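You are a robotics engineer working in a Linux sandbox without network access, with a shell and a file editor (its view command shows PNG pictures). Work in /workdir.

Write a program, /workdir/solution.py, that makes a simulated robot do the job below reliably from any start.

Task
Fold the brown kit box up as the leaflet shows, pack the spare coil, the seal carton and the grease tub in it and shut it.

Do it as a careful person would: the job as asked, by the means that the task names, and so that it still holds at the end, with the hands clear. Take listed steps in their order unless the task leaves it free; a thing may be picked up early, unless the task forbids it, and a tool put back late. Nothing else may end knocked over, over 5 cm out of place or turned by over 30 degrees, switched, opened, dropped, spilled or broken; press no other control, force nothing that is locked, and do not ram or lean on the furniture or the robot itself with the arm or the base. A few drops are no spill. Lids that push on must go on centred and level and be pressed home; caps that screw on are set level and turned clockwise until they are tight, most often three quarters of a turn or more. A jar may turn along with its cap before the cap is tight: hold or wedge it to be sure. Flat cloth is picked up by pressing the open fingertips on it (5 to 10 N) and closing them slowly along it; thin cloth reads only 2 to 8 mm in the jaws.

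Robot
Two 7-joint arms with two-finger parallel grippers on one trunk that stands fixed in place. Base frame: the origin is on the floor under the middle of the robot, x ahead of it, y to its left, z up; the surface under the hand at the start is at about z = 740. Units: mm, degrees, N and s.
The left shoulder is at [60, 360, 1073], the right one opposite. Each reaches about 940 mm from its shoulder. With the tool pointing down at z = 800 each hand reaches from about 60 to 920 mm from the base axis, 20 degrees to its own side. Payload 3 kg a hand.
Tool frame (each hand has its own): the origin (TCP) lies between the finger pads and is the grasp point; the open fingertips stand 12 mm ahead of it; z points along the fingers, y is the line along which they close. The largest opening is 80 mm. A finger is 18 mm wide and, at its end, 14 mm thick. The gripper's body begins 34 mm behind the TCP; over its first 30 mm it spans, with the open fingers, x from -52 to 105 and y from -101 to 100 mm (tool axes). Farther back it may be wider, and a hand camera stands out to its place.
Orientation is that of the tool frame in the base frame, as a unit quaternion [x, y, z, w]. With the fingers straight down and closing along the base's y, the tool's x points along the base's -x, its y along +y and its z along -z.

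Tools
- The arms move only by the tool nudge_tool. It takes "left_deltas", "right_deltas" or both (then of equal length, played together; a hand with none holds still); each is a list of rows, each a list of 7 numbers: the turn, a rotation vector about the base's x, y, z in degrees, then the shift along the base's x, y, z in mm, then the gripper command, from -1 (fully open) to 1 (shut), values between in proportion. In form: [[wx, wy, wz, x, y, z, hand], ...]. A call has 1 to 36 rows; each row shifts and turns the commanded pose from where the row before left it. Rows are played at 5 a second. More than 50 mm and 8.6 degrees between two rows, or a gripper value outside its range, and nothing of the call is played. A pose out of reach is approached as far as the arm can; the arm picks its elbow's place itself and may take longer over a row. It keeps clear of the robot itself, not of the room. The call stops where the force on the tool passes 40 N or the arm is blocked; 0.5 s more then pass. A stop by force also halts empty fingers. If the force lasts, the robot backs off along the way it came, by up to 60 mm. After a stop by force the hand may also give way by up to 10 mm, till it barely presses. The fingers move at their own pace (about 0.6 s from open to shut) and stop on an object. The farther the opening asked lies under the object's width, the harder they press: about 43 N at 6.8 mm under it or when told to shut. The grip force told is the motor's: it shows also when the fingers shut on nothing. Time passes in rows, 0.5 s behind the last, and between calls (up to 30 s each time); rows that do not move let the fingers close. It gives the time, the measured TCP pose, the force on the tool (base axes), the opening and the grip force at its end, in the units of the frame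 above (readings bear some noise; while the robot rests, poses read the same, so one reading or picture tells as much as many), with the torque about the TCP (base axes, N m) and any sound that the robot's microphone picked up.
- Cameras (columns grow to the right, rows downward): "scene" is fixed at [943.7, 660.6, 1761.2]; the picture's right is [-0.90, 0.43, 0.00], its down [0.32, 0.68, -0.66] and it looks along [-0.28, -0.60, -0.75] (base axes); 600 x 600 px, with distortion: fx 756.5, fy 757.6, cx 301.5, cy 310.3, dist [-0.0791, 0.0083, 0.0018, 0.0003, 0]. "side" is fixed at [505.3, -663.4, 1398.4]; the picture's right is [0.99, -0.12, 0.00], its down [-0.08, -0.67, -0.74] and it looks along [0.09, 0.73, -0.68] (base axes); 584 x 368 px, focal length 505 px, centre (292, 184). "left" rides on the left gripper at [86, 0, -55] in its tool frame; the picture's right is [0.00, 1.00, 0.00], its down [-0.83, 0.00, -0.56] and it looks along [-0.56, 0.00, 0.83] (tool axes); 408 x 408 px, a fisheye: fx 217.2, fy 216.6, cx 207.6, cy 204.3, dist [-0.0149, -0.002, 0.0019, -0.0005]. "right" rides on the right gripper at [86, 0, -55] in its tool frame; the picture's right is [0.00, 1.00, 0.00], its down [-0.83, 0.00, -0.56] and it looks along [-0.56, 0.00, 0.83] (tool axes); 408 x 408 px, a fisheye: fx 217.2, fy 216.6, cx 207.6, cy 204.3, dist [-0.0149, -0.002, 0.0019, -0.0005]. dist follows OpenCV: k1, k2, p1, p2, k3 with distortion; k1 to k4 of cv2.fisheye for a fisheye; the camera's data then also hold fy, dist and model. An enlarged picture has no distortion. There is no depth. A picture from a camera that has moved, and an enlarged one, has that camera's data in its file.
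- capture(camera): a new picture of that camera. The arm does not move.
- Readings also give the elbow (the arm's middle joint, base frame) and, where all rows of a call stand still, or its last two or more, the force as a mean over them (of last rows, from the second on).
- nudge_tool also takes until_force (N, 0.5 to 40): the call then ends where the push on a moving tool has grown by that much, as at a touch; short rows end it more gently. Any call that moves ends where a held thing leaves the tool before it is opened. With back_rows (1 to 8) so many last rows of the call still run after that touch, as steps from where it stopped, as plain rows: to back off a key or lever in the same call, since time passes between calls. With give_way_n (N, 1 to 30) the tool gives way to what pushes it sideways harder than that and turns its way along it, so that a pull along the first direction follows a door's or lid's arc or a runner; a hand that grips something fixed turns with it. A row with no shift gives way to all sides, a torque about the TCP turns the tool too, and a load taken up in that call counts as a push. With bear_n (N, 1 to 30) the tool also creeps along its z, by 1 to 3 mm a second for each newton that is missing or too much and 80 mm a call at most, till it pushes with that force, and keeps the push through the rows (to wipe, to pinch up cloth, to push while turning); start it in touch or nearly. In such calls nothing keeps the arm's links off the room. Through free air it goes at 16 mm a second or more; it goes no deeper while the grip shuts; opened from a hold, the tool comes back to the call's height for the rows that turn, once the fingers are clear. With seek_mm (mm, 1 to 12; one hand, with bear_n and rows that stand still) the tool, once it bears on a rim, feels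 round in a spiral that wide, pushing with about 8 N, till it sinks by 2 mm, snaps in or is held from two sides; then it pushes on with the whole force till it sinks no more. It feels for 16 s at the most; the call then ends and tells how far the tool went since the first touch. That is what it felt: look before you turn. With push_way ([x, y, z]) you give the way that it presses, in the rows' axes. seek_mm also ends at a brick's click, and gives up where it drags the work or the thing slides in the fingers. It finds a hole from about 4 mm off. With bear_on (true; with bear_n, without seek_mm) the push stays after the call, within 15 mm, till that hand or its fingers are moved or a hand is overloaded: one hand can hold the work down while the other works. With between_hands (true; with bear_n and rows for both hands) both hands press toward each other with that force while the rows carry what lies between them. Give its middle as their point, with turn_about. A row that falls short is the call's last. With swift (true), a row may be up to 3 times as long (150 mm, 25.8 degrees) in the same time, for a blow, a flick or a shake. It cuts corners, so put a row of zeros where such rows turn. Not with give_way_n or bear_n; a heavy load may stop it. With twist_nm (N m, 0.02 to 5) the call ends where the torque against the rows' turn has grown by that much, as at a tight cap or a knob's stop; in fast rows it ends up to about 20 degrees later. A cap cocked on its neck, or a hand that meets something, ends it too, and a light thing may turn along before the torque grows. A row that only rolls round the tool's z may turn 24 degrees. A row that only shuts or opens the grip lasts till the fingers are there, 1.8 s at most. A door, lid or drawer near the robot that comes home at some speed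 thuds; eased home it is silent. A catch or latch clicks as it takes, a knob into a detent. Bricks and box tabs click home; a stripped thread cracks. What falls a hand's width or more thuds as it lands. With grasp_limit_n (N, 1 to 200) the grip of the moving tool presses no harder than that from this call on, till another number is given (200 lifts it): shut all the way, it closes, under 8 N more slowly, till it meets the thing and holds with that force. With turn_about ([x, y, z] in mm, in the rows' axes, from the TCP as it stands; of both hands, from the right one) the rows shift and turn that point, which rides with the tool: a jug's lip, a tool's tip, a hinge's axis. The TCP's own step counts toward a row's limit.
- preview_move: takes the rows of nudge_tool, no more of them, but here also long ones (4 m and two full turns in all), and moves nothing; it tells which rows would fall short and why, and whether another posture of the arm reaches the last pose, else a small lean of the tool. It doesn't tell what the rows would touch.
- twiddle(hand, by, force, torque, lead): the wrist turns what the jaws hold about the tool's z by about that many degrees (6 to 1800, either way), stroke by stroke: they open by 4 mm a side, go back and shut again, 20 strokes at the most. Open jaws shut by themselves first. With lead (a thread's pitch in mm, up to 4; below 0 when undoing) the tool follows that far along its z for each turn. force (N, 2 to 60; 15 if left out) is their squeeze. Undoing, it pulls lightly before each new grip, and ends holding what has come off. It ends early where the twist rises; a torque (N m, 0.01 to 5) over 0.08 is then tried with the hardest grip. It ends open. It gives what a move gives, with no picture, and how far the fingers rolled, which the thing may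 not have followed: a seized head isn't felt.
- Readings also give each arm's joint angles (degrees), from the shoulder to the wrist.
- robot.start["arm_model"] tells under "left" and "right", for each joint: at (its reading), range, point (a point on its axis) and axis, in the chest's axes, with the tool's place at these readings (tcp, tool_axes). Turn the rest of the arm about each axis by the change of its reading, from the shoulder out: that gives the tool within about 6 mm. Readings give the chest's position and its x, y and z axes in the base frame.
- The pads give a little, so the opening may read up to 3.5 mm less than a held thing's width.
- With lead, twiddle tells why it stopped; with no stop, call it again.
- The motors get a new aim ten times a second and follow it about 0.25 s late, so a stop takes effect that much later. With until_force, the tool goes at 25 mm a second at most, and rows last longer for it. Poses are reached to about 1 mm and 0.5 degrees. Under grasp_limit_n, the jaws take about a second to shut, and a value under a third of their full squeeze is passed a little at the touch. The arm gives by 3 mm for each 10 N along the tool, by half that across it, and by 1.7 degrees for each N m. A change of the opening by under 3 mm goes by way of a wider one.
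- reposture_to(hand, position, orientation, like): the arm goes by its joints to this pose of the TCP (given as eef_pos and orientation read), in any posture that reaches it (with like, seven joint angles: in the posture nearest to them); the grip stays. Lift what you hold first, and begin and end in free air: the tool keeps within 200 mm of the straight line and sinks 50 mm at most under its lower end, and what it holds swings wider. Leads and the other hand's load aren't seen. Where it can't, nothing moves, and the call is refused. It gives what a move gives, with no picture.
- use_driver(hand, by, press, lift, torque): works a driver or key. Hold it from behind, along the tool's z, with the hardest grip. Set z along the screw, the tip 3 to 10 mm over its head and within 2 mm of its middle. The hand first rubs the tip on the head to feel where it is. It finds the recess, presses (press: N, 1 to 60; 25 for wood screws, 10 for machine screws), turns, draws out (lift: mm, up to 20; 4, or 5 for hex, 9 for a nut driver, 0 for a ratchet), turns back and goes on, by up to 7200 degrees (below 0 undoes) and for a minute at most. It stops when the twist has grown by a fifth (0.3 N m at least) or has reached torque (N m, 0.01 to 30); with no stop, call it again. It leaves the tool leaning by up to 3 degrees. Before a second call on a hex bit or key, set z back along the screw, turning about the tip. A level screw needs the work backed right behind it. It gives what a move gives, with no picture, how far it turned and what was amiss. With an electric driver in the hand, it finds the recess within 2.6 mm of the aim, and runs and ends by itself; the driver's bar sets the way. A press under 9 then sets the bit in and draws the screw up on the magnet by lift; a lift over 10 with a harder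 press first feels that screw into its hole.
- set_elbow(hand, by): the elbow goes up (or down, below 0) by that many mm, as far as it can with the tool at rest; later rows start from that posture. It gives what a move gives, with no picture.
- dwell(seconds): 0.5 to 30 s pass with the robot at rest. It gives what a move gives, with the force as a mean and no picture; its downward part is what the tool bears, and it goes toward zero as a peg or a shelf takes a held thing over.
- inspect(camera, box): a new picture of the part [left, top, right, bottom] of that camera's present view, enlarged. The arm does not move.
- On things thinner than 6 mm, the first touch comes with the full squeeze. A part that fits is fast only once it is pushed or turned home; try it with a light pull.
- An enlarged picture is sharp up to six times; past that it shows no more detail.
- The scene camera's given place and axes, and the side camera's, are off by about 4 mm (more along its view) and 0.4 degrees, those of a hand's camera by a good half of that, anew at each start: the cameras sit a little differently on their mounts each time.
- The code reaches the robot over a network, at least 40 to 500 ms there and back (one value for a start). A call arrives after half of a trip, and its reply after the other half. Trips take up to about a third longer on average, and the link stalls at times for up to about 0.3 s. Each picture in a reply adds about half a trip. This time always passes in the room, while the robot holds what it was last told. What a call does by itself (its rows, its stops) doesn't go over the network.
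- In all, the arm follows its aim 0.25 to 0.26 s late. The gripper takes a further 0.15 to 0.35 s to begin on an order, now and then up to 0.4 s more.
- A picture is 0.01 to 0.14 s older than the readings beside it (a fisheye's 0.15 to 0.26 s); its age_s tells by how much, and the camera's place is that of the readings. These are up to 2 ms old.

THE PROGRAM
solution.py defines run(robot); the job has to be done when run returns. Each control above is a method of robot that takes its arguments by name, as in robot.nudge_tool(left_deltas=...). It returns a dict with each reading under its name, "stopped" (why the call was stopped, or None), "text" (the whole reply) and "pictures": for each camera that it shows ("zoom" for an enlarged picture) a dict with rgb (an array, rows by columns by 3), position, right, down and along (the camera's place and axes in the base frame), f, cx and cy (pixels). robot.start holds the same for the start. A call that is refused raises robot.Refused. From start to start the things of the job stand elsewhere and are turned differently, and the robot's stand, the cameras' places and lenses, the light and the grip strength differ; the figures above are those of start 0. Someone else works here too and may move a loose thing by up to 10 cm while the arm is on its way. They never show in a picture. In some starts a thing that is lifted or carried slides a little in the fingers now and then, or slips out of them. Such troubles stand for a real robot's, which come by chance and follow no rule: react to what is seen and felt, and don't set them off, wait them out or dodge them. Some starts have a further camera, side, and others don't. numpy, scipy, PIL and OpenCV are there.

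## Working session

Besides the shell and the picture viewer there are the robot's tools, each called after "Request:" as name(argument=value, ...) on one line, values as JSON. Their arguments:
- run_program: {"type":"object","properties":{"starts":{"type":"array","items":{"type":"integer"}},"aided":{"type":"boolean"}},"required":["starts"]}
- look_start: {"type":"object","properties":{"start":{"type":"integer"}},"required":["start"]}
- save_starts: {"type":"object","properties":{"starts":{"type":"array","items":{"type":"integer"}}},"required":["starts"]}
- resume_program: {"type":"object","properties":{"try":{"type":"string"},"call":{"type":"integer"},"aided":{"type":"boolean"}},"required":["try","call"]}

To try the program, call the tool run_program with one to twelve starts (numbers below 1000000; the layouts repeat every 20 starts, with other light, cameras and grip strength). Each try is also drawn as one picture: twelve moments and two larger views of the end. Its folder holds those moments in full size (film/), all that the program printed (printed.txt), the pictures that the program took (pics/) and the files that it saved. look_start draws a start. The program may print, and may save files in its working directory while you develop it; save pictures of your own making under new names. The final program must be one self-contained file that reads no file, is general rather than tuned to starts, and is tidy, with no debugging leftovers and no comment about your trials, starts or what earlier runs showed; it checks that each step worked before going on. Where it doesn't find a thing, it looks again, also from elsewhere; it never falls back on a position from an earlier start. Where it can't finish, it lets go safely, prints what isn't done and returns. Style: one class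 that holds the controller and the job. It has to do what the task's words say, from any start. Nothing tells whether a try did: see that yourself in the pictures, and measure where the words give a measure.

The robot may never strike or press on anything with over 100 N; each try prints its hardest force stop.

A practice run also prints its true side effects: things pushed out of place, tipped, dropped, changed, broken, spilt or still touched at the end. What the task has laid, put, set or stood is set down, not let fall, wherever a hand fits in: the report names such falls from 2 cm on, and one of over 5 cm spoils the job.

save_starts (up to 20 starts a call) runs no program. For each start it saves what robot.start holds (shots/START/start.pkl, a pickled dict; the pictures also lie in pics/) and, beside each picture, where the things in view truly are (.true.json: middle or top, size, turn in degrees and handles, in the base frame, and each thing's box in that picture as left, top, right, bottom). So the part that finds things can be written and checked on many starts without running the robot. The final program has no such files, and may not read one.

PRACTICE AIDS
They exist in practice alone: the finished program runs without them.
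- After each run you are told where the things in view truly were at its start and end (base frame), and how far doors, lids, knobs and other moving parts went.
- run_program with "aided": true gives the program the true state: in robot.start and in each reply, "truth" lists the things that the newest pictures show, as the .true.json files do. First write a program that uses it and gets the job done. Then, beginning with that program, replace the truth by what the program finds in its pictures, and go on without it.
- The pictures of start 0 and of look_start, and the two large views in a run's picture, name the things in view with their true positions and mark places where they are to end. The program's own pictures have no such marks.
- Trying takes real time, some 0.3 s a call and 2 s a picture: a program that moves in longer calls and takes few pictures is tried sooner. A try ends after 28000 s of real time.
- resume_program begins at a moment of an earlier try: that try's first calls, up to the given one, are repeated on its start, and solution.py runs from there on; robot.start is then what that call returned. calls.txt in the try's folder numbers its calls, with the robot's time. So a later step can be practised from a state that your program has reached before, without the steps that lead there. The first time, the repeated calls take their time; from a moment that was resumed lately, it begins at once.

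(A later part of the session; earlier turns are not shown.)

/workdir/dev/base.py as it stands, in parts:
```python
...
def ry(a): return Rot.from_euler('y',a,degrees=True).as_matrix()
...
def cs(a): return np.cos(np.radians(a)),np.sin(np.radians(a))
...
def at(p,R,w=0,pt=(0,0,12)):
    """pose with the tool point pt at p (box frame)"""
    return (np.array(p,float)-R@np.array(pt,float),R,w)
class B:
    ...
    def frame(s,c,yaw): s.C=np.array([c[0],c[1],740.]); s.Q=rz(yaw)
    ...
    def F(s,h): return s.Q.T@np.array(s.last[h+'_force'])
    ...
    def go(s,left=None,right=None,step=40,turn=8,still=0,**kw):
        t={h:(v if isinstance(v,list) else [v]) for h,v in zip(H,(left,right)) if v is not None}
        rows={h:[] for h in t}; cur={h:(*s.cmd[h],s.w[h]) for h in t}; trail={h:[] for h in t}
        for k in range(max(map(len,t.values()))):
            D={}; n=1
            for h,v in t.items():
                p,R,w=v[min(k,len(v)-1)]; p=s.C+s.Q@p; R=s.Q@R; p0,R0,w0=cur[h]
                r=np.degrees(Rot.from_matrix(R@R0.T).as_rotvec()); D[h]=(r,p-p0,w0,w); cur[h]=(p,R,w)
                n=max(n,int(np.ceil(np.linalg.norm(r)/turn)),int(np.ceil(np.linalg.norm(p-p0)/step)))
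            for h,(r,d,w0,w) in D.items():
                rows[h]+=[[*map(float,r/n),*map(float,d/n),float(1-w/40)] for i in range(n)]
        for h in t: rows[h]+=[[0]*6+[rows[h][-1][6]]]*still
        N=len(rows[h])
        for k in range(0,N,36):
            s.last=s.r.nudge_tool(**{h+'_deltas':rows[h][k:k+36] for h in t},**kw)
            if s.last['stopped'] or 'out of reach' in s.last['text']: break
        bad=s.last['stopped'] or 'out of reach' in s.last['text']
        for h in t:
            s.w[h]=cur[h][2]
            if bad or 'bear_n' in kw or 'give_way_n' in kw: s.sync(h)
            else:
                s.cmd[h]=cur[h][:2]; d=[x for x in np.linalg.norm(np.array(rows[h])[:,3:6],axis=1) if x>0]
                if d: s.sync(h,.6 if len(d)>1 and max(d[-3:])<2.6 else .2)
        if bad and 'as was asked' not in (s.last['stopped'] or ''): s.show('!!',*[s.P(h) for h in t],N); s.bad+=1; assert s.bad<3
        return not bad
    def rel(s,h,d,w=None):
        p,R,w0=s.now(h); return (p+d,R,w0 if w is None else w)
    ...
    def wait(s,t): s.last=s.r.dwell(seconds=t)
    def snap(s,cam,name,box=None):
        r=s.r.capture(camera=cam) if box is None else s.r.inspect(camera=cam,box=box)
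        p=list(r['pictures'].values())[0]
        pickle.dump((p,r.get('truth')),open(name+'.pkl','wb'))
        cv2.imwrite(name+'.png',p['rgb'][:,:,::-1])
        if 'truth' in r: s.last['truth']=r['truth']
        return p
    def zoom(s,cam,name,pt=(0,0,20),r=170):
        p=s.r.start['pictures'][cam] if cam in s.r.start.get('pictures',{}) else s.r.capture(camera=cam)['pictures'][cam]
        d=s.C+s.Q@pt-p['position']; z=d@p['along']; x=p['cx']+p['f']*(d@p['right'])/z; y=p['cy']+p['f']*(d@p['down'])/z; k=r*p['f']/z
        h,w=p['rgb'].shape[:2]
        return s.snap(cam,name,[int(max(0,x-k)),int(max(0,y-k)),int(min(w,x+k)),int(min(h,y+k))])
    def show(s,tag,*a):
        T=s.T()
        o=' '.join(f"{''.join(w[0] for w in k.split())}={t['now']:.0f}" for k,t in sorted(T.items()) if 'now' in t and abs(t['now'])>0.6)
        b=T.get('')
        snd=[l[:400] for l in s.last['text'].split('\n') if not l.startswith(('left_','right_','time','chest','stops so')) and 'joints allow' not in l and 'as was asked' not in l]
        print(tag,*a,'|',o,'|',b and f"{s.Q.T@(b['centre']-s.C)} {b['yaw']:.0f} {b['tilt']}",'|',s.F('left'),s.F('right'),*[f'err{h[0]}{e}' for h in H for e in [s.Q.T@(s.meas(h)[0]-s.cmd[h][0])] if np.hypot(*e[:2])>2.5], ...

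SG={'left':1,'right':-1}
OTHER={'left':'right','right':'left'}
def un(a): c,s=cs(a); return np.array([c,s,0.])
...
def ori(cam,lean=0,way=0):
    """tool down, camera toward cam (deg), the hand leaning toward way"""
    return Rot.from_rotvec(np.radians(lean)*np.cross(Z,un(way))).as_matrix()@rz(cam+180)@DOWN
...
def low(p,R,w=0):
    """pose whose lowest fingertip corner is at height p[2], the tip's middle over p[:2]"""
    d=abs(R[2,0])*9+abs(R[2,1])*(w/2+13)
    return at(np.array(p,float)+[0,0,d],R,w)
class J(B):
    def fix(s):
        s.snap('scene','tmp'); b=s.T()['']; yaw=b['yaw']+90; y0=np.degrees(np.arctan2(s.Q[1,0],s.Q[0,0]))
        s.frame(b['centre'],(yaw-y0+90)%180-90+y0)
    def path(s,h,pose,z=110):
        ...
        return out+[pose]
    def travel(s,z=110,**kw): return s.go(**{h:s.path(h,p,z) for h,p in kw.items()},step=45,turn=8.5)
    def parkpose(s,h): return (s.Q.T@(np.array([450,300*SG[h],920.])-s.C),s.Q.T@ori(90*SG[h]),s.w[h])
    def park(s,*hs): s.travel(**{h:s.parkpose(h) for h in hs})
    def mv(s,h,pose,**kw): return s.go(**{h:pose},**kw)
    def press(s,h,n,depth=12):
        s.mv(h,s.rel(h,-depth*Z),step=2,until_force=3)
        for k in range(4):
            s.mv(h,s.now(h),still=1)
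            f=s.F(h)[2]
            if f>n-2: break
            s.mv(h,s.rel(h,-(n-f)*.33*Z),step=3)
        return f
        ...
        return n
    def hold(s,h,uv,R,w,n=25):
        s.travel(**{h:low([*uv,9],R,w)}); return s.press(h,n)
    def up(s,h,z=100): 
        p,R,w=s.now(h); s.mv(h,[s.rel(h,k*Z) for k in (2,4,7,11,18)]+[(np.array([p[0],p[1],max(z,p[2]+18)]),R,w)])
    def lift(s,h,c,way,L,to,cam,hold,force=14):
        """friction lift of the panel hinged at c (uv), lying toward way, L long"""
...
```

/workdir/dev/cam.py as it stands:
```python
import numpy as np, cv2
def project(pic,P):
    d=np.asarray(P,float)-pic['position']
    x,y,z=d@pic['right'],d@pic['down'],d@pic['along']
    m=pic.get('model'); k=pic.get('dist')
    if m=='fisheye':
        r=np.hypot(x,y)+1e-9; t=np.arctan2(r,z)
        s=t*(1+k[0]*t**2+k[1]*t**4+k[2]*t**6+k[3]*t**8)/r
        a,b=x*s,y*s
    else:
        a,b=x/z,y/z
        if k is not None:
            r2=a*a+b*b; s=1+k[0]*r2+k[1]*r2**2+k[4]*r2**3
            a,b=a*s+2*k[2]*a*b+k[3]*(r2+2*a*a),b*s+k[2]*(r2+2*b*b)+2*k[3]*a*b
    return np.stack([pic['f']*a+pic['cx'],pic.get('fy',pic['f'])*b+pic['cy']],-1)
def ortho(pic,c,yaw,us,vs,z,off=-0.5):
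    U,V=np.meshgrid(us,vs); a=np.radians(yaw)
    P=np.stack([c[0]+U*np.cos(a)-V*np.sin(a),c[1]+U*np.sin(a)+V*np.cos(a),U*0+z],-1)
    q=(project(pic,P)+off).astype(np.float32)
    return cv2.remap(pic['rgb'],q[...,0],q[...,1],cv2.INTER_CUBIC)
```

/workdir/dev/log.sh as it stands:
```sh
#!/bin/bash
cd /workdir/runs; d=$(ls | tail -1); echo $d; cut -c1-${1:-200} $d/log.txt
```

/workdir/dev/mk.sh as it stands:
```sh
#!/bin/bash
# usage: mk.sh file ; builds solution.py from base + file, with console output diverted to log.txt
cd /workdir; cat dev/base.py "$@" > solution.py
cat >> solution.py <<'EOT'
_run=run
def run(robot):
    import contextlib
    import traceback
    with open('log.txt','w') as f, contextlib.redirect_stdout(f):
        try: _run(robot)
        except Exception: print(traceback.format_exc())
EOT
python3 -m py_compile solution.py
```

```bash
cd /workdir; for d in $(ls runs | tail -2); do echo $d; grep -n -A100 '^tray' runs/$d/log.txt | cut -c1-230; done
```

```text
034_start0
28:tray | ls=82 rbe=85 rfe=90 rs=85 | [0. 0. 2.] -95 0 | [ 1.  -0.3  0.1] [ 0.3  0.7 -0.9]
29-edge 93.3 -1.3 8 | lbe=85 lfe=91 ls=82 rbe=84 rfe=90 rs=85 | [0.9 1.1 1. ] -95 0 | [-6.4  0.2 -0.5] [-0.  -2.2 26. ]
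30-lift 6:4/0 14:4/0 22:3/-1 30:4/0 38:4/1 | fw=28 iw=9 lbe=85 lfe=91 ls=82 rbe=84 rfe=90 rs=85 wt=10 | [0.8 2.1 1. ] -95 0 | [-3.7  0.7  0.8] [ 0.8 -2.8 24.4]
31-rest | fw=8 lbe=85 lfe=91 ls=82 rbe=84 rfe=90 rs=85 | [0.8 2.1 1. ] -95 0 | [-0.6 -0.2  0. ] [ 0.7 -1.8 23. ]
32-touch 91.2 | fw=8 lbe=85 lfe=91 ls=82 rbe=84 rfe=90 rs=85 | [0.8 2.1 1. ] -95 0 | [-4.7  0.1  0.4] [ 1.6 -0.5 24.1] errr[ 1.5  2.1 10.4]
33-60 | fw=45 iw=13 lbe=85 lfe=91 ls=82 rbe=84 rfe=90 rs=85 wt=14 | [1.8 2.2 1. ] -95 0 | [-3.9  0.1  4.1] [ 2.2 -2.  24.2] errr[ 1.7  2.2 10.4]
34-rest | fw=19 lbe=85 lfe=91 ls=82 rbe=84 rfe=90 rs=85 | [1.8 2.2 1. ] -95 0 | [ 0.1  0.3 -0.4] [ 1.4 -1.7 24.7] errr[ 1.7  2.2 10.4]
35-75 | fw=63 iw=6 lbe=85 lfe=90 rbe=84 wt=7 | [0.9 1.1 2. ] -95 0 | [-1.6 -1.3  1.8] [-3.5 -2.1 23. ]
36-0 [-98.8  42.7  74.4] | bw=1 fw=85 iw=6 lfe=90 rbe=84 rfe=90 wt=7 | [0.9 1.1 3. ] -95 1 | [-2.  -1.2  0.1] [-2.7 -1.9 22.3]
37-45 [-77.5  41.4  61.5] | fw=91 iw=12 lfe=98 ls=82 rbe=84 rfe=102 wt=30 | [0.9 1.1 1. ] -95 0 | [-0.9  1.4  5.8] [-3.8 -2.4 21.9]
38-90 [-60.1  41.6  46.6] | fw=92 iw=12 lfe=108 ls=83 rbe=84 rfe=116 wt=66 | [0.9 1.1 1. ] -95 0 | [-9.4 -1.6 10.6] [-2.5 -0.7 21.1] errl[-2.8 -0.5  4.7]
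39-!! [-58.1  40.9  45.8] 4 | fw=91 iw=21 lfe=98 ls=85 rbe=84 rfe=98 wt=69 | [3.  0.3 1. ] -95 0 | [ 0.3 -0.1  3.8] [0.6 0.1 2.5] errr[ 3.   0.  10.6] stopped in row 3 (left hand): the force on the tool passed its limit at 43 N (t
40-135 [-58.1  40.9  45.8] | fw=91 iw=21 lfe=98 ls=85 rbe=84 rfe=98 wt=69 | [3.  0.3 1. ] -95 0 | [ 0.3 -0.1  3.8] [0.6 0.1 2.5] errr[ 3.   0.  10.6] stopped in row 3 (left hand): the force on the tool passed its limit at 43 N (th
41-down [-62.9  43.1  19.6] | fw=88 iw=55 lfe=90 ls=90 rbe=84 rfe=90 wt=98 | [3.  0.3 1. ] -95 0 | [2.8 0.6 3.2] [-1.7 -0.3  4.3] errr[ 2.6  0.5 10.5]
42-free | fw=88 iw=45 lbe=85 lfe=90 ls=90 rbe=84 rfe=90 rs=90 wt=94 | [-8.9 -1.8  1. ] -95 0 | [-0.7  0.1  1.2] [0.5 0.3 0.7] errr[2.6 1.  5.8]
43-down [-65.   41.5  11. ] | fw=88 iw=50 lbe=84 lfe=90 ls=90 rbe=84 rfe=90 rs=90 wt=96 | [-9.7 -3.9  1. ] -94 0 | [-0.5 -0.   1.7] [-0.4 -0.1 -0.4] errr[2.9 1.4 5.9]
44-pinch 24 24.8 | fw=88 iw=60 lbe=84 lfe=90 ls=90 rbe=84 rfe=90 rs=90 wt=97 | [-5.6 -4.5  1. ] -95 0 | [1.1 0.4 1.4] [-0.  -0.7  0.5] errr[2.9 1.4 5.8]
45-pinch 16 19.2 | fw=90 iw=83 lbe=84 lfe=90 ls=90 rbe=84 rfe=90 rs=90 wt=81 | [-3.7 -3.3  1. ] -96 0 | [-1.2 -0.8  2.5] [ 0.   0.  -0.5] errr[2.9 1.3 5.8]
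46-pinch 0 8.9 | fw=90 iw=109 lbe=84 lfe=90 ls=90 rbe=84 rfe=90 rs=90 wt=72 | [ 2.3 -3.8  1. ] -95 0 | [-2.2  0.4  6.4] [0.7 0.3 0. ] errr[2.8 1.4 5.9]
47-light 8.8 | fw=90 iw=108 lbe=84 lfe=90 ls=90 rbe=84 rfe=90 rs=90 wt=72 | [ 2.3 -3.8  1. ] -95 0 | [-1.8  0.6  5.6] [-0.1 -0.  -0.4] errr[2.8 1.4 5.9]
48-push [-63.6  42.2  10.4] 9.1 | fw=90 iw=108 lbe=84 lfe=90 ls=90 rbe=84 rfe=90 rs=90 wt=72 | [ 2.3 -3.8  1. ] -95 0 | [-0.7  2.4  9.5] [ 0.7 -0.5 -0.4] errr[2.8 1.4 5.9]
49-push [-63.4  42.1  10.2] 9.1 | fw=90 iw=106 lbe=84 lfe=90 ls=90 rbe=84 rfe=90 rs=90 wt=75 | [ 2.3 -3.8  1. ] -95 0 | [-2.   1.8 11.2] [ 0.  -0.1 -0.8] errr[2.8 1.4 5.9]
50-push [-63.5  42.1   9.5] 9.1 | fw=90 iw=100 lbe=84 lfe=90 ls=90 rbe=84 rfe=90 rs=90 wt=80 | [ 2.3 -3.8  2. ] -95 0 | [ 0.1  2.4 15.4] [0.2 0.2 0.4] errr[2.8 1.4 5.9] heard: click, click
51-push [-63.5  42.    9.2] 9.1 | fw=90 iw=100 lbe=84 lfe=90 ls=90 rbe=84 rfe=90 rs=90 wt=81 | [ 2.3 -3.8  2. ] -95 0 | [ 0.2  2.7 16.5] [ 0.  -0.1  0. ] errr[2.7 1.2 5.9]
52-push [-63.4  41.7   8.1] 9.1 | fw=90 iw=100 lbe=84 lfe=90 ls=90 rbe=84 rfe=90 rs=90 wt=81 | [ 2.3 -3.8  2. ] -95 0 | [-0.9  1.5 16.3] [ 0.3 -0.4 -0.5] errr[2.7 1.3 5.9]
53-push [-63.2  41.5   6.5] 9.1 | fw=90 iw=100 lbe=84 lfe=90 ls=90 rbe=84 rfe=90 rs=90 wt=81 | [ 2.3 -3.8  2. ] -95 0 | [-0.7  2.4 16.5] [ 0.8 -0.6 -0.3] errr[2.7 1.3 5.9]
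54-top 4 [-63.9 -57.4  50.1] | fw=90 iw=98 lbe=84 lfe=90 ls=90 rbe=84 rfe=90 rs=90 wt=82 | [ 2.3 -2.8  1. ] -95 0 | [-0.6 -1.6  9.4] [-0.5  0.4 -0.3]
55-top 10 [-63.9 -57.6  48.6] | fw=90 iw=98 lbe=84 lfe=90 ls=90 rbe=84 rfe=90 rs=90 wt=82 | [ 2.3 -2.8  1. ] -95 0 | [ 0.3 -1.   7.6] [0.2 0.3 9.2]
56-top 20 [-63.4 -57.8  47.9] | fw=90 iw=94 lbe=84 lfe=90 ls=90 rbe=84 rfe=90 rs=90 wt=86 | [ 2.3 -2.8  2. ] -95 0 | [ 1.7 -0.6  5.3] [-2.8 -1.7 21.8]
57-top 30 [-63.4 -57.7  47.8] | fw=90 iw=93 lbe=84 lfe=90 ls=90 rbe=84 rfe=90 rs=90 wt=88 | [ 2.3 -2.8  2. ] -95 0 | [ 2.2 -1.   4. ] [-0.7 -1.2 27.6]
58-open | fw=89 iw=92 lbe=84 lfe=90 ls=90 rbe=84 rfe=90 rs=90 wt=87 | [ 2.3 -2.8  1. ] -95 0 | [0.7 0.1 0.5] [ 1.7 -0.6  0.1]
59-end | ls=90 rbe=84 rfe=90 rs=90 | [0. 0. 1.] -95 0 | [ 0.4 -0.9  0.1] [-0.9  0.2  0.6] errl[ 0.8  3.3 -0.6]
034_start20
28:tray | ls=84 rbe=85 rfe=89 rs=85 | [0. 0. 2.] -97 0 | [ 0.7 -0.2 -0.5] [-0.4  0.7  0.2]
29-edge 92.6 -1.3 9 | iw=-1 lbe=85 lfe=88 ls=84 rbe=84 rfe=89 rs=85 wt=-1 | [0.9 1.1 1. ] -97 0 | [-6.2  2.2  1.4] [-1.4 -4.2 25.7]
30-lift 6:6/0 14:5/0 22:5/-0 30:3/1 38:4/1 | fw=27 iw=10 lbe=85 lfe=88 ls=84 rbe=84 rfe=89 rs=85 wt=11 | [1.9 1.2 1. ] -97 0 | [-3.8  0.3  1.1] [-0.4 -2.1 24.3] errr[2.5 1.4 9.4]
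31-rest | fw=7 lbe=85 lfe=88 ls=84 rbe=84 rfe=89 rs=85 | [1.9 1.2 1. ] -97 0 | [-0.6 -0.5  1.4] [ 0.  -2.5 25. ] errr[2.5 1.4 9.4]
32-touch 90.7 | fw=7 lbe=85 lfe=88 ls=84 rbe=84 rfe=89 rs=85 | [1.9 1.2 1. ] -97 0 | [-5.7  2.   0.1] [ 2.1 -2.6 23.9] errr[2.5 1.7 9.4]
33-60 | fw=42 iw=13 lbe=85 lfe=88 ls=84 rbe=84 rfe=89 rs=85 wt=19 | [1.9 1.2 1. ] -97 0 | [-3.8 -0.4  3.1] [ 2.1 -0.8 24.2] errr[2.6 1.8 9.4]
34-rest | fw=17 lbe=85 lfe=88 ls=84 rbe=84 rfe=89 rs=85 wt=5 | [1.7 2.2 1. ] -97 0 | [-0.2  0.6 -1. ] [ 1.2 -1.6 24.7] errr[2.6 1.9 9.4]
35-75 | fw=59 iw=7 lbe=85 lfe=88 rbe=84 wt=14 | [0.9 1.1 2. ] -97 0 | [-2.3 -0.3  0.9] [-5.1 -3.4 24.9] errr[ 2.7  1.2 11.3]
36-0 [-100.1   41.4   73.6] | fw=82 iw=6 lfe=88 rbe=84 rfe=89 wt=12 | [0.9 1.1 2. ] -97 0 | [-1.8  1.3  0.6] [-4.8 -3.3 25.3] errr[ 2.8  1.3 11.3]
37-45 [-76.4  41.4  62.1] | fw=91 iw=13 lfe=92 ls=84 rbe=84 rfe=92 wt=31 | [0.9 1.1 1. ] -97 0 | [0.2 0.8 6.5] [-4.  -2.9 24.1] errr[ 2.8  1.3 11.3]
38-90 [-58.9  40.4  45.5] | fw=92 iw=14 lfe=104 ls=85 rbe=84 rfe=107 wt=69 | [0.9 1.1 1. ] -97 0 | [-6.5  0.8  8.8] [-3.4 -2.1 25.5] errr[ 2.9  1.4 11.4]
39-135 [-61.7  41.4  31.3] | fw=90 iw=35 lfe=93 ls=90 rbe=84 rfe=90 wt=94 | [0.9 1.1 1. ] -97 0 | [ 1.1 -1.8  3.5] [-3.1 -2.6 24.3] errr[ 2.9  1.4 11.3]
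40-down [-62.6  41.9  19.9] | fw=89 iw=51 lfe=90 ls=90 rbe=84 rfe=90 wt=98 | [0.9 1.1 1. ] -97 0 | [2.8 0.8 4.6] [-3.7 -3.3 25. ] errr[ 2.9  1.4 11.3]
41-free | fw=88 iw=42 lbe=85 lfe=90 ls=90 rbe=84 rfe=90 rs=90 wt=97 | [-9.2  0.9  1. ] -97 0 | [-0.5  0.4  1.9] [ 0.4 -0.1 -0.4]
42-down [-64.   42.7  10.8] | fw=88 iw=48 lbe=85 lfe=90 ls=90 rbe=84 rfe=90 rs=90 wt=97 | [-10.2   0.8   1. ] -97 0 | [-1.5 -0.7  3.3] [ 0.1 -0.2 -0.2]
43-!! [-63.5  42.4  10.1] 5 | fw=88 iw=60 lbe=85 lfe=90 ls=90 rbe=84 rfe=90 rs=90 wt=98 | [-4.1  0.5  1. ] -97 0 | [-0.3  0.1  0.7] [ 0.2  1.1 -0.2] stopped in row 2 (left hand): the held thing left the tool; the commanded pose is
44-pinch 24 23.8 | fw=88 iw=60 lbe=85 lfe=90 ls=90 rbe=84 rfe=90 rs=90 wt=98 | [-4.1  0.5  1. ] -97 0 | [-0.3  0.1  0.7] [ 0.2  1.1 -0.2] stopped in row 2 (left hand): the held thing left the tool; the commanded pose is now the me
45-pinch 16 18.5 | fw=89 iw=84 lbe=85 lfe=90 ls=90 rbe=84 rfe=90 rs=90 wt=81 | [-2.  -0.2  2. ] -97 0 | [-0.9  0.1  1.4] [-0.3  0.3 -0.4]
46-pinch 0 9.2 | fw=90 iw=108 lbe=85 lfe=90 ls=90 rbe=84 rfe=90 rs=88 wt=72 | [2.  0.2 2. ] -97 0 | [ 0.  -0.9  2.4] [ 0.2 -0.1  0.2]
47-light 9.1 | fw=90 iw=108 lbe=85 lfe=90 ls=90 rbe=84 rfe=90 rs=88 wt=73 | [2.  0.2 1. ] -97 0 | [ 0.2 -0.2  3.3] [ 0.3 -0.2 -0.2]
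48-push [-63.8  42.2  10.5] 9.1 | fw=90 iw=107 lbe=85 lfe=90 ls=90 rbe=84 rfe=90 rs=88 wt=73 | [2.  0.2 1. ] -97 0 | [-1.1  0.3  6.8] [-0.7 -0.1 -0.5]
49-push [-63.8  42.2  10.2] 9.1 | fw=90 iw=105 lbe=85 lfe=90 ls=90 rbe=84 rfe=90 rs=88 wt=76 | [2.  0.2 1. ] -97 0 | [-0.9  1.9 10.9] [ 0.  -0.4 -0.3]
50-push [-63.8  42.1   9.9] 9.2 | fw=90 iw=100 lbe=85 lfe=90 ls=90 rbe=84 rfe=90 rs=89 wt=80 | [2.  0.2 1. ] -97 0 | [-1.4  3.7 13.3] [ 0.1  0.2 -0.2] heard: click, click
51-push [-63.7  41.9   9.4] 9.2 | fw=90 iw=100 lbe=85 lfe=90 ls=90 rbe=84 rfe=90 rs=89 wt=80 | [2.  0.2 1. ] -97 0 | [-2.7  1.5 15.1] [ 0.6 -0.3 -0.4]
52-push [-63.6  41.7   7.7] 9.2 | fw=90 iw=100 lbe=85 lfe=90 ls=90 rbe=84 rfe=90 rs=89 wt=80 | [2.  0.2 1. ] -97 0 | [-3.5  3.  15. ] [-0.1  1.  -0.7]
53-push [-63.7  41.5   6.7] 9.1 | fw=90 iw=100 lbe=85 lfe=90 ls=90 rbe=84 rfe=90 rs=89 wt=80 | [2.  0.2 2. ] -97 0 | [-1.4  0.7 15.4] [-0.1  0.1  0.3]
54-top 4 [-66.4 -58.6  48.6] | fw=90 iw=99 lbe=85 lfe=90 ls=90 rbe=84 rfe=90 rs=89 wt=81 | [2.  0.2 1. ] -97 0 | [-0.7  0.   5.5] [0.2 0.6 3.8]
55-top 10 [-66.  -58.3  48.3] | fw=90 iw=99 lbe=85 lfe=90 ls=90 rbe=84 rfe=90 rs=89 wt=81 | [2.  0.2 1. ] -97 0 | [1.7 0.  5. ] [-2.  -2.8 10. ]
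56-top 20 [-65.8 -58.1  48.1] | fw=90 iw=99 lbe=85 lfe=90 ls=90 rbe=84 rfe=90 rs=89 wt=81 | [2.9 1.4 1. ] -97 0 | [1.3 1.2 2.8] [-2.4 -3.  22.2]
57-top 30 [-65.5 -58.   47.7] | fw=90 iw=97 lbe=85 lfe=90 ls=90 rbe=84 rfe=90 rs=89 wt=84 | [1.9 1.2 2. ] -97 0 | [2.2 1.5 1.8] [-2.5 -2.9 30. ]
58-open | fw=89 iw=95 lbe=85 lfe=90 ls=90 rbe=84 rfe=90 rs=89 wt=84 | [ 3.1 -0.6  1. ] -97 0 | [-0.4  0.1  1.8] [ 0.3 -0.9 -1.1]
59-end | ls=90 rbe=84 rfe=90 rs=89 | [0. 0. 2.] -97 0 | [-0.3  0.4  0.2] [0.9 0.1 0.5]
```

```bash
cd /workdir; python3 -c "
import pickle
s=pickle.load(open('shots/0/start.pkl','rb'))
for j in s['arm_model']['left']['joints'] if 'joints' in s['arm_model']['left'] else s['arm_model']['left'].items(): print(j)
" | cut -c1-200
cat > dev/pv.py <<'E'
def preview(b,h,poses):
    p0,R0=b.cmd[h]; rows=[]
    for p,R,w in poses:
        p=b.C+b.Q@p; R=b.Q@R
        rows.append([*map(float,np.degrees(Rot.from_matrix(R@R0.T).as_rotvec())),*map(float,p-p0),0.]); p0,R0=p,R
    return b.r.preview_move(**{h+'_deltas':rows})['text']
def reared(pose,a):
    p,R,w=pose; c=np.array([69,0,1.4]); return (c+ry(a)@(p-c),ry(a)@R,w)
E
cat > dev/e.py <<'E'
def run(robot):
    b=J(robot); b.park('left','right')
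    for h in ('left',):
      for x in (335,480):
        b.frame((x,0),0)
        for lean in (0,30):
          for cam in (90,):
            P=at((-66,42,12),ori(cam,lean,90))
            t=preview(b,h,[(P[0]+100*Z,P[1],0),P]+[reared(P,a) for a in range(10,91,10)])
            print(h,x,lean,cam,t[:700].replace('\n',' '))
E
dev/mk.sh dev/steps.py dev/pv.py dev/e.py
```

```text
('at', [5.81, -13.97, 8.06, 137.5, 2.33, 56.37, 12.36])
('range', [[-164.0, 164.0], [-99.0, 99.0], [-164.0, 164.0], [6.0, 174.0], [-164.0, 164.0], [-33.0, 179.0], [-209.0, 119.0]])
('point', [[60.0, 360.0, 0.0], [60.0, 360.0, 0.0], [-15.9, 367.7, 306.6], [61.8, 348.2, 326.4], [418.0, 266.8, 182.3], [418.0, 266.8, 182.3], [503.9, 248.0, 75.3]])
('axis', [[0.0, 0.0, -1.0], [0.1013, 0.9949, 0.0], [0.2402, -0.0245, -0.9704], [0.2356, 0.9713, 0.0339], [-0.8133, 0.178, 0.5539], [0.2138, 0.9769, 0.0], [0.0, 0.0, 1.0]])
('slides', [False, False, False, False, False, False, False])
('tcp', [503.9, 248.0, -24.7])
('tool_axes', [[-1.0, -0.0003, 0.0], [-0.0003, 1.0, 0.0], [0.0, 0.0, -1.0]])
```

Request:
run_program(starts=[0])

```text
start 0: the program ran to its end; ended at 5 s after 5 calls; force stops 0; side effects: none; picture: runs/035_start0/film.png
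truly, at the start (base frame, mm): brown kit box middle [551.0, -33.0, 741.0], turned -101.0 degrees; spare coil middle [527.0, 181.0, 754.0], turned 120.0 degrees; brown kit box inside top [553.0, -34.0, 743.0], turned -101.0 degrees; seal carton middle [693.0, 196.0, 753.0], turned 73.0 degrees; grease tub middle [635.0, -268.0, 754.0], turned 151.0 degrees; brown kit box right side middle [530.0, -134.0, 741.0], turned to 0.0 degrees (shut 90.0, open 0.0); brown kit box right back ear middle [619.0, -152.0, 741.0], turned to 0.0 degrees (shut 90.0, open 0.0); brown kit box right front ear middle [440.0, -116.0, 741.0], turned to -0.0 degrees (shut 90.0, open 0.0); brown kit box right lid wing middle [708.0, -160.0, 741.0], turned to 0.0 degrees (shut 90.0, open 0.0); locating ring middle [538.0, 402.0, 745.0], turned 90.0 degrees; sprue bush middle [628.0, 407.0, 761.0], turned -90.0 degrees; brown kit box left front ear middle [481.0, 86.0, 741.0], turned to -0.0 degrees (shut 90.0, open 0.0); brown kit box back wall middle [640.0, -51.0, 741.0], turned to -0.0 degrees (shut 90.0, open 0.0); brown kit box left side middle [572.0, 68.0, 741.0], turned to 0.0 degrees (shut 90.0, open 0.0); spacer block middle [443.0, 457.0, 757.0], turned -90.0 degrees; lifting eye middle [688.0, 407.0, 773.0], turned -90.0 degrees
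truly, at the end (base frame, mm): brown kit box middle [551.0, -33.0, 741.0], turned -101.0 degrees; spare coil middle [527.0, 181.0, 754.0], turned 120.0 degrees; brown kit box inside top [553.0, -34.0, 743.0], turned -101.0 degrees; seal carton middle [693.0, 196.0, 753.0], turned 73.0 degrees; grease tub middle [635.0, -268.0, 754.0], turned 151.0 degrees; locating ring middle [538.0, 402.0, 745.0], turned 90.0 degrees; spacer block middle [443.0, 457.0, 757.0], turned -90.0 degrees; core insert middle [538.0, 465.0, 751.0], turned -90.0 degrees; sprue bush middle [628.0, 407.0, 761.0], turned -90.0 degrees; brown kit box right front ear middle [440.0, -116.0, 741.0], turned to -0.0 degrees (shut 90.0, open 0.0); brown kit box right side middle [530.0, -134.0, 741.0], turned to 0.0 degrees (shut 90.0, open 0.0); brown kit box left front ear middle [481.0, 86.0, 741.0], turned to -0.0 degrees (shut 90.0, open 0.0); spacer block middle [443.0, 527.0, 757.0], turned -90.0 degrees; brown kit box right back ear middle [619.0, -152.0, 741.0], turned to 0.0 degrees (shut 90.0, open 0.0); guide pillar middle [628.0, 467.0, 761.0], turned -90.0 degrees; lifting eye middle [688.0, 407.0, 773.0], turned -90.0 degrees
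truly, parts that move: brown kit box right side turns from 90 (shut) to 0 (open) degrees: 0 at the start, 0 to 0 on the way, 0 at the end; brown kit box right back ear turns from 90 (shut) to 0 (open) degrees: 0 at the start, 0 to 0 on the way, 0 at the end; brown kit box right front ear turns from 90 (shut) to 0 (open) degrees: -0 at the start, -0 to -0 on the way, -0 at the end; brown kit box right lid wing turns from 90 (shut) to 0 (open) degrees: 0 at the start, 0 to 0 on the way, 0 at the end; brown kit box left front ear turns from 90 (shut) to 0 (open) degrees: -0 at the start, -0 to -0 on the way, -0 at the end; brown kit box back wall turns from 90 (shut) to 0 (open) degrees: -0 at the start, -0 to -0 on the way, -0 at the end; brown kit box left side turns from 90 (shut) to 0 (open) degrees: 0 at the start, 0 to 0 on the way, 0 at the end
```

```bash
cd /workdir; dev/log.sh 800
```

```text
035_start0
left 335 0 90 every row is in reach
left 335 30 90 every row is in reach
left 480 0 90 left hand would fall short: row 10, 11 (row 10: the arm is stretched; short by 9.0 mm and 3.0 degrees; no clear posture reaches the last pose from here)
left 480 30 90 every row is in reach
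```

```bash
cd /workdir; tail -5 runs/034_start20/calls.txt | cut -c1-150; ls runs/004_start0/*.pkl; python3 - <<'E'
import pickle,glob,sys,numpy as np,cv2
sys.path.insert(0,'dev')
from cam import *
ims=[]
for f in sorted(glob.glob('runs/004_start0/top*.pkl')):
    p=pickle.load(open(f,'rb')); p=p[0] if isinstance(p,tuple) else p
    print(f,p['position'],p['f'],p.get('model'))
E
```

```text
261 507.9 s nudge_tool
262 510.2 s nudge_tool
263 513.4 s nudge_tool
264 513.6 s capture
265 514.0 s inspect
runs/004_start0/leaf.pkl
runs/004_start0/leaf0.pkl
runs/004_start0/leaf1.pkl
runs/004_start0/leaf2.pkl
runs/004_start0/top0.pkl
runs/004_start0/top1.pkl
runs/004_start0/top2.pkl
runs/004_start0/top3.pkl
runs/004_start0/topl0.pkl
runs/004_start0/topl1.pkl
runs/004_start0/topl2.pkl
runs/004_start0/topl3.pkl
runs/004_start0/topr0.pkl
runs/004_start0/topr1.pkl
runs/004_start0/topr2.pkl
runs/004_start0/topr3.pkl
runs/004_start0/topz0.pkl
runs/004_start0/topz1.pkl
runs/004_start0/topz2.pkl
runs/004_start0/topz3.pkl
runs/004_start0/top0.pkl [441.6 -14.1 932.2] 217.2 fisheye
runs/004_start0/top1.pkl [549.9 -29.  930.4] 217.2 fisheye
runs/004_start0/top2.pkl [649.5 -51.7 934.8] 217.2 fisheye
runs/004_start0/top3.pkl [653.3 -52.6 934.9] 217.2 fisheye
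runs/004_start0/topl0.pkl [441.7 -14.1 932.1] 459.3 None
runs/004_start0/topl1.pkl [549.8 -29.  930.5] 459.3 None
runs/004_start0/topl2.pkl [649.5 -51.8 934.7] 459.3 None
runs/004_start0/topl3.pkl [653.4 -52.6 934.8] 459.3 None
runs/004_start0/topr0.pkl [441.7 -14.1 932.1] 459.3 None
runs/004_start0/topr1.pkl [549.8 -28.9 930.4] 459.3 None
runs/004_start0/topr2.pkl [649.5 -51.8 934.7] 459.3 None
runs/004_start0/topr3.pkl [653.4 -52.6 934.9] 459.3 None
runs/004_start0/topz0.pkl [441.7 -14.2 932.1] 277.3 None
runs/004_start0/topz1.pkl [549.8 -29.  930.4] 277.3 None
runs/004_start0/topz2.pkl [649.5 -51.8 934.8] 277.3 None
runs/004_start0/topz3.pkl [653.4 -52.6 934.8] 277.3 None
```

```bash
cd /workdir; python3 - <<'E'
import pickle,glob,sys,numpy as np,cv2
sys.path.insert(0,'dev')
from cam import *
p=pickle.load(open('runs/004_start0/top2.pkl','rb')); p=p[0] if isinstance(p,tuple) else p
us=np.arange(40,300,1/3); vs=np.arange(135,-135,-1/3)
im=ortho(p,(551.3,-33),-11,us,vs,742.8).copy()
for u in range(50,300,10):
    x=int((u-40)*3); cv2.line(im,(x,0),(x,10 if u%50 else 25),(255,0,0),1)
for v in range(-130,131,10):
    y=int((135-v)*3); cv2.line(im,(0,y),(10 if v%50 else 25,y),(255,0,0),1)
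cv2.imwrite('/tmp/a.png',im[:,:,::-1])
E
```

```text
(no output)
```

View /tmp/a.png

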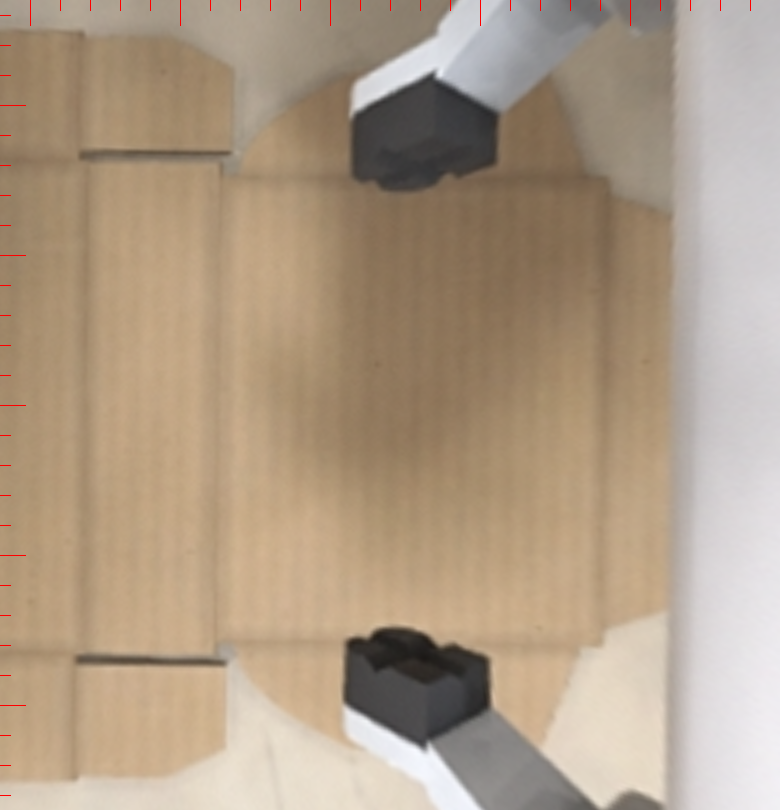

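```bash
cd /workdir; python3 - <<'E'
import pickle,glob,sys,numpy as np,cv2
sys.path.insert(0,'dev')
from cam import *
out=[]
for n in (0,4):
    s=pickle.load(open(f'shots/{n}/start.pkl','rb'))
    import json
    T=json.load(open(glob.glob(f'shots/{n}/**/*scene.true.json',recursive=True)[0]))
    T=T if isinstance(T,list) else T.get('things',T)
    b=[t for t in T if t['name']=='brown kit box'][0]
    cam='side' if 'side' in s['pictures'] else 'scene'
    p=s['pictures'][cam]
    us=np.arange(90,300,1/2); vs=np.arange(135,-135,-1/2)
    im=ortho(p,b['centre'],b['yaw']+90,us,vs,742.8).copy()
    for u in range(90,300,10):
        x=int((u-90)*2); cv2.line(im,(x,0),(x,10 if u%50 else 25),(255,0,0),1)
    for v in range(-130,131,10):
        y=int((135-v)*2); cv2.line(im,(0,y),(10 if v%50 else 25,y),(255,0,0),1)
    out.append(im)
cv2.imwrite('/tmp/a.png',np.hstack(out)[:,:,::-1])
E
```

```text
(no output)
```

View /tmp/a.png

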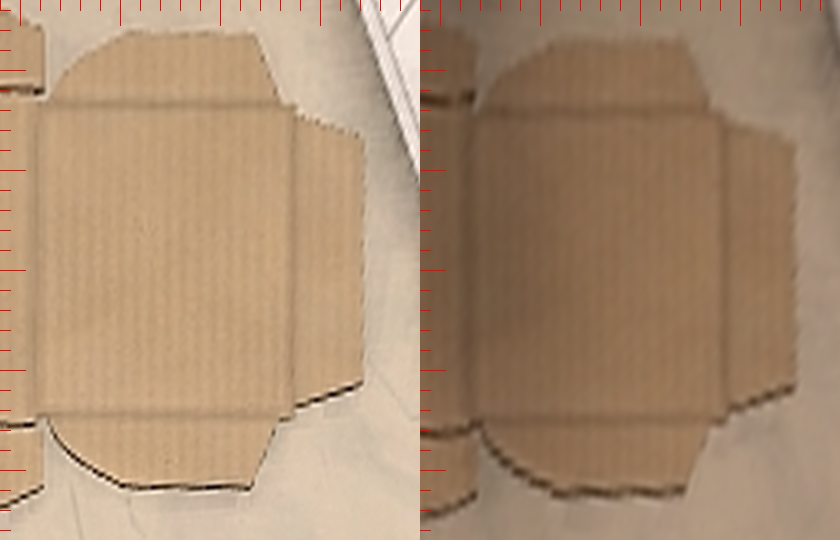

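```bash
cd /workdir; cat > dev/late.py <<'E'
def reared(pose,a):
    p,R,w=pose; c=np.array([69,0,1.4]); return (c+ry(a)@(p-c),ry(a)@R,w)
def fix2(b):
    b.snap('scene','tmp'); T=b.T(); t=T['']; yaw=t['yaw']+90; y0=np.degrees(np.arctan2(b.Q[1,0],b.Q[0,0]))
    yaw=(yaw-y0+90)%180-90+y0; b.tilt=t['tilt']
    b.frame(np.array(t['centre'])+un(yaw)*69*(cs(t['tilt'])[0]-1),yaw)
J.fix=fix2
def wallgrip(w,z=12): return at((-66,42,z),ori(90),w)
def rear(b,to):
    h='left'; P=wallgrip
    b.travel(left=P(34,60)); b.mv(h,P(34),step=8,still=1); b.mv(h,P(0),still=5,grasp_limit_n=200); b.show('pinched')
    b.frame(to,0); b.mv(h,P(0),step=8,turn=2,still=2); b.fix(); b.show('moved')
    for k in range(0,88,22):
        b.mv(h,[reared(P(0),a) for a in np.linspace(k,k+22,7)[1:]],still=2); b.show('rear',k+22)
    b.wait(3)
    b.mv(h,[reared(P(0),a) for a in range(84,47,-4)],still=2); b.show('back')
    b.mv(h,reared(P(40),48),still=4); b.show('open')
    b.mv(h,reared(P(40,75),48),step=10); b.mv(h,b.rel(h,60*Z)); b.travel(z=230,left=b.parkpose(h)); b.fix(); b.show('reared')
def edge(R,n):
    """tool point of the closed tips that lies farthest along n"""
    l=R.T@n; return (9*np.clip(l[0]*6,-1,1),13*np.clip(l[1]*6,-1,1),12)
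def over(b,h,c,way,L,R,top,hold=5):
    o=un(way); c=np.array([*c,0.]); tip=edge(R,-o); r=L-9
    A=lambda x,z: at(c+x*o+z*Z,R,0,tip)
    b.travel(z=40,**{h:A(L+10,8)})
    b.mv(h,[A(1.4+L*cs(a)[0],max(4,L*cs(a)[1]-9)) for a in range(25,91,5)],step=4); b.show('90')
    G=lambda a: A(r*cs(a)[0]+1.4*cs(a)[1],1.4+r*cs(a)[1]-1.4*cs(a)[0])
    b.mv(h,[G(a) for a in range(95,top+1,5)],step=4,still=2); b.show(top)
    b.wait(hold)
    b.mv(h,[G(a) for a in range(top-5,65,-10)]+[A(28,28)],step=8); b.show('rel')
def wing(b,h,top):
    g=SG[h]; k=OTHER[h]; c=(198,77.5*g)
    b.lift(h,c,90*g,36.5,50,0,lambda: b.hold(k,(200,-40*g),ori(-90*g,10,-90*g),40))
    b.mv(h,b.rel(h,[0,25*g,0]),step=5); b.show('rest'); b.fix()
    over(b,h,c,90*g,36.5,ori(90*g,8,90*g),top)
    b.up(k,170); b.up(h,170); b.travel(z=170,left=b.parkpose('left'),right=b.parkpose('right')); b.fix(); b.show('wing')
def flap(b,top):
    h,k='right','left'; c=(240.5,-45)
    b.lift(h,c,0,34,50,-90,lambda: b.hold(k,(178,40),ori(90,10,90),30,28),force=17)
    b.mv(h,b.rel(h,[22,0,0]),step=5); b.show('rest'); b.fix()
    over(b,h,c,0,34,ori(-90,6,-90),top)
    b.up(k,170); b.up(h,170); b.travel(z=170,left=b.parkpose('left'),right=b.parkpose('right')); b.fix(); b.show('flap')
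def lower(b):
    h='left'; P=wallgrip; a=b.tilt
    b.travel(z=220,left=reared(P(44,80),a)); b.mv(h,reared(P(44,14),a),step=8,still=1); b.mv(h,reared(P(0,14),a),still=5); b.show('pinched')
    b.mv(h,[reared(P(0,14),x) for x in np.linspace(a,0,14)[1:]],still=2); b.show('down')
    b.mv(h,P(34,14),still=4); b.up(h,120); b.travel(z=170,left=b.parkpose(h)); b.fix(); b.show('lowered')
def lidpt(bw,lid,s,R,v=-20):
    e=lambda a: np.array([cs(a)[0],0,cs(a)[1]]); n=e(bw+lid-90)
    return at(np.array([69,v,1.4])+43.5*e(bw)+s*e(bw+lid)+1.4*n,R,0,edge(R,-n))
def close1(b):
    h,k='right','left'; R=ori(0,35,0)
    b.hold(k,(-58,15),ori(180,25,180),40,20,z=46.3); b.fix(); b.show('held')
    b.travel(z=200,right=lidpt(32,0,108,R))
    b.mv(h,[lidpt(a,0,108,R) for a in range(36,91,6)],step=10,still=2); b.show('bw')
    for a in range(10,51,10):
        b.mv(h,[lidpt(90,x,108-x*.3,R) for x in (a-5,a)],step=5,still=2); b.show('lid',a)
    b.zoom('scene','c1',(0,0,50),150)
    b.up(k,70); b.mv(k,b.rel(k,[-60,60,20]),step=10); b.show('free')
    for a in range(55,91,5):
        b.mv(h,lidpt(90,a,93,R),step=3,still=2); b.show('lid',a)
        if b.F(h)[2]>8: break
    b.zoom('scene','c2',(0,0,50),150)
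E
python3 - <<'E'
s=open('/workdir/dev/base.py').read()
s=s.replace("""    def hold(s,h,uv,R,w,n=25):
        s.travel(**{h:low([*uv,9],R,w)}); return s.press(h,n)""","""    def hold(s,h,uv,R,w,n=25,z=2.8):
        s.travel(**{h:low([*uv,z+6.2],R,w)}); return s.press(h,n)""")
s=s.replace("def travel(s,z=110,**kw): return s.go(**{h:s.path(h,p,z) for h,p in kw.items()},step=45,turn=8.5)","Z0=110\n    def travel(s,z=None,**kw): return s.go(**{h:s.path(h,p,z or s.Z0) for h,p in kw.items()},step=45,turn=8.5)")
s=s.replace("'as was asked' not in (s.last['stopped'] or '')","'as was asked' not in (s.last['stopped'] or '') and 'held thing' not in (s.last['stopped'] or '')")
open('/workdir/dev/base.py','w').write(s)
E
cat > dev/e.py <<'E'
def run(robot):
    b=J(robot); b.frame([492,-21],-7); b.fix(); b.show('resumed')
    rear(b,[410,-20]); b.Z0=170
    wing(b,'right',160); wing(b,'left',160); flap(b,160); lower(b); close1(b)
E
dev/mk.sh dev/steps.py dev/late.py dev/e.py
```

```text
(no output)
```

Request:
resume_program(try="034_start20", call=264, aided=true)

```text
start 20: the program ran to its end; ended at 702 s after 94 calls; force stops 1, the hardest at 40 N; side effects: none; picture: runs/036_start20/film.png
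truly, at the start (base frame, mm): brown kit box middle [551.0, -33.0, 741.0], turned -101.0 degrees; spare coil middle [527.0, 181.0, 754.0], turned 120.0 degrees; brown kit box inside top [553.0, -34.0, 743.0], turned -101.0 degrees; seal carton middle [693.0, 196.0, 753.0], turned 73.0 degrees; grease tub middle [635.0, -268.0, 754.0], turned 151.0 degrees; sprue bush middle [628.0, 407.0, 761.0], turned -90.0 degrees; lifting eye middle [688.0, 407.0, 773.0], turned -90.0 degrees; brown kit box right side middle [530.0, -134.0, 741.0], turned to 0.0 degrees (shut 90.0, open 0.0); brown kit box right back ear middle [619.0, -152.0, 741.0], turned to 0.0 degrees (shut 90.0, open 0.0); brown kit box right front ear middle [440.0, -116.0, 741.0], turned to -0.0 degrees (shut 90.0, open 0.0); locating ring middle [538.0, 402.0, 745.0], turned 90.0 degrees; guide pillar middle [628.0, 467.0, 761.0], turned -90.0 degrees; return spring middle [688.0, 467.0, 769.0], turned -90.0 degrees; pin holder middle [658.0, 467.0, 754.0], turned -90.0 degrees; brown kit box left side middle [572.0, 68.0, 741.0], turned to 0.0 degrees (shut 90.0, open 0.0); core insert middle [538.0, 465.0, 751.0], turned -90.0 degrees
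truly, at the end (base frame, mm): brown kit box middle [544.0, -2.0, 741.0], turned -94.0 degrees; spare coil middle [527.0, 181.0, 754.0], turned 120.0 degrees; brown kit box inside top [546.0, -2.0, 743.0], turned -94.0 degrees; seal carton middle [693.0, 196.0, 753.0], turned 73.0 degrees; grease tub middle [635.0, -268.0, 754.0], turned 151.0 degrees; brown kit box lid flap middle [798.0, -19.0, 777.0], turned to 0.4 degrees (shut 90.0, open 0.0); brown kit box right lid wing middle [713.0, -90.0, 778.0], turned to 91.6 degrees (shut 90.0, open 0.0); leaflet middle [940.0, 20.0, 873.0], turned -82.0 degrees; brown kit box lid middle [718.0, -14.0, 762.0], turned to -0.4 degrees (shut 90.0, open 0.0); brown kit box left lid wing middle [723.0, 62.0, 778.0], turned to 94.4 degrees (shut 90.0, open 0.0); locating ring middle [538.0, 402.0, 745.0], turned 90.0 degrees; spacer block middle [443.0, 457.0, 757.0], turned -90.0 degrees; core insert middle [538.0, 465.0, 751.0], turned -90.0 degrees; brown kit box back wall middle [635.0, -8.0, 746.0], turned to 11.1 degrees (shut 90.0, open 0.0); brown kit box right back ear middle [608.0, -63.0, 763.0], turned to 86.3 degrees (shut 90.0, open 0.0); sprue bush middle [628.0, 407.0, 761.0], turned -90.0 degrees
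truly, parts that move: brown kit box right side turns from 90 (shut) to 0 (open) degrees: 0 at the start, 0 to 156.6 on the way, 90.4 at the end; brown kit box right back ear turns from 90 (shut) to 0 (open) degrees: 0 at the start, -65.6 to 152.3 on the way, 86.3 at the end; brown kit box right front ear turns from 90 (shut) to 0 (open) degrees: -0 at the start, -63.2 to 153.6 on the way, 88 at the end; brown kit box left side turns from 90 (shut) to 0 (open) degrees: 0 at the start, 0 to 154.9 on the way, 67.5 at the end; brown kit box left front ear turns from 90 (shut) to 0 (open) degrees: -0 at the start, -59.8 to 148.1 on the way, 78.9 at the end; brown kit box back wall turns from 90 (shut) to 0 (open) degrees: -0 at the start, -1.1 to 35.2 on the way, 11.1 at the end; brown kit box left back ear turns from 90 (shut) to 0 (open) degrees: 0 at the start, -59.8 to 151 on the way, 85.6 at the end; brown kit box lid turns from 90 (shut) to 0 (open) degrees: 0 at the start, -1.3 to 6 on the way, -0.4 at the end
```

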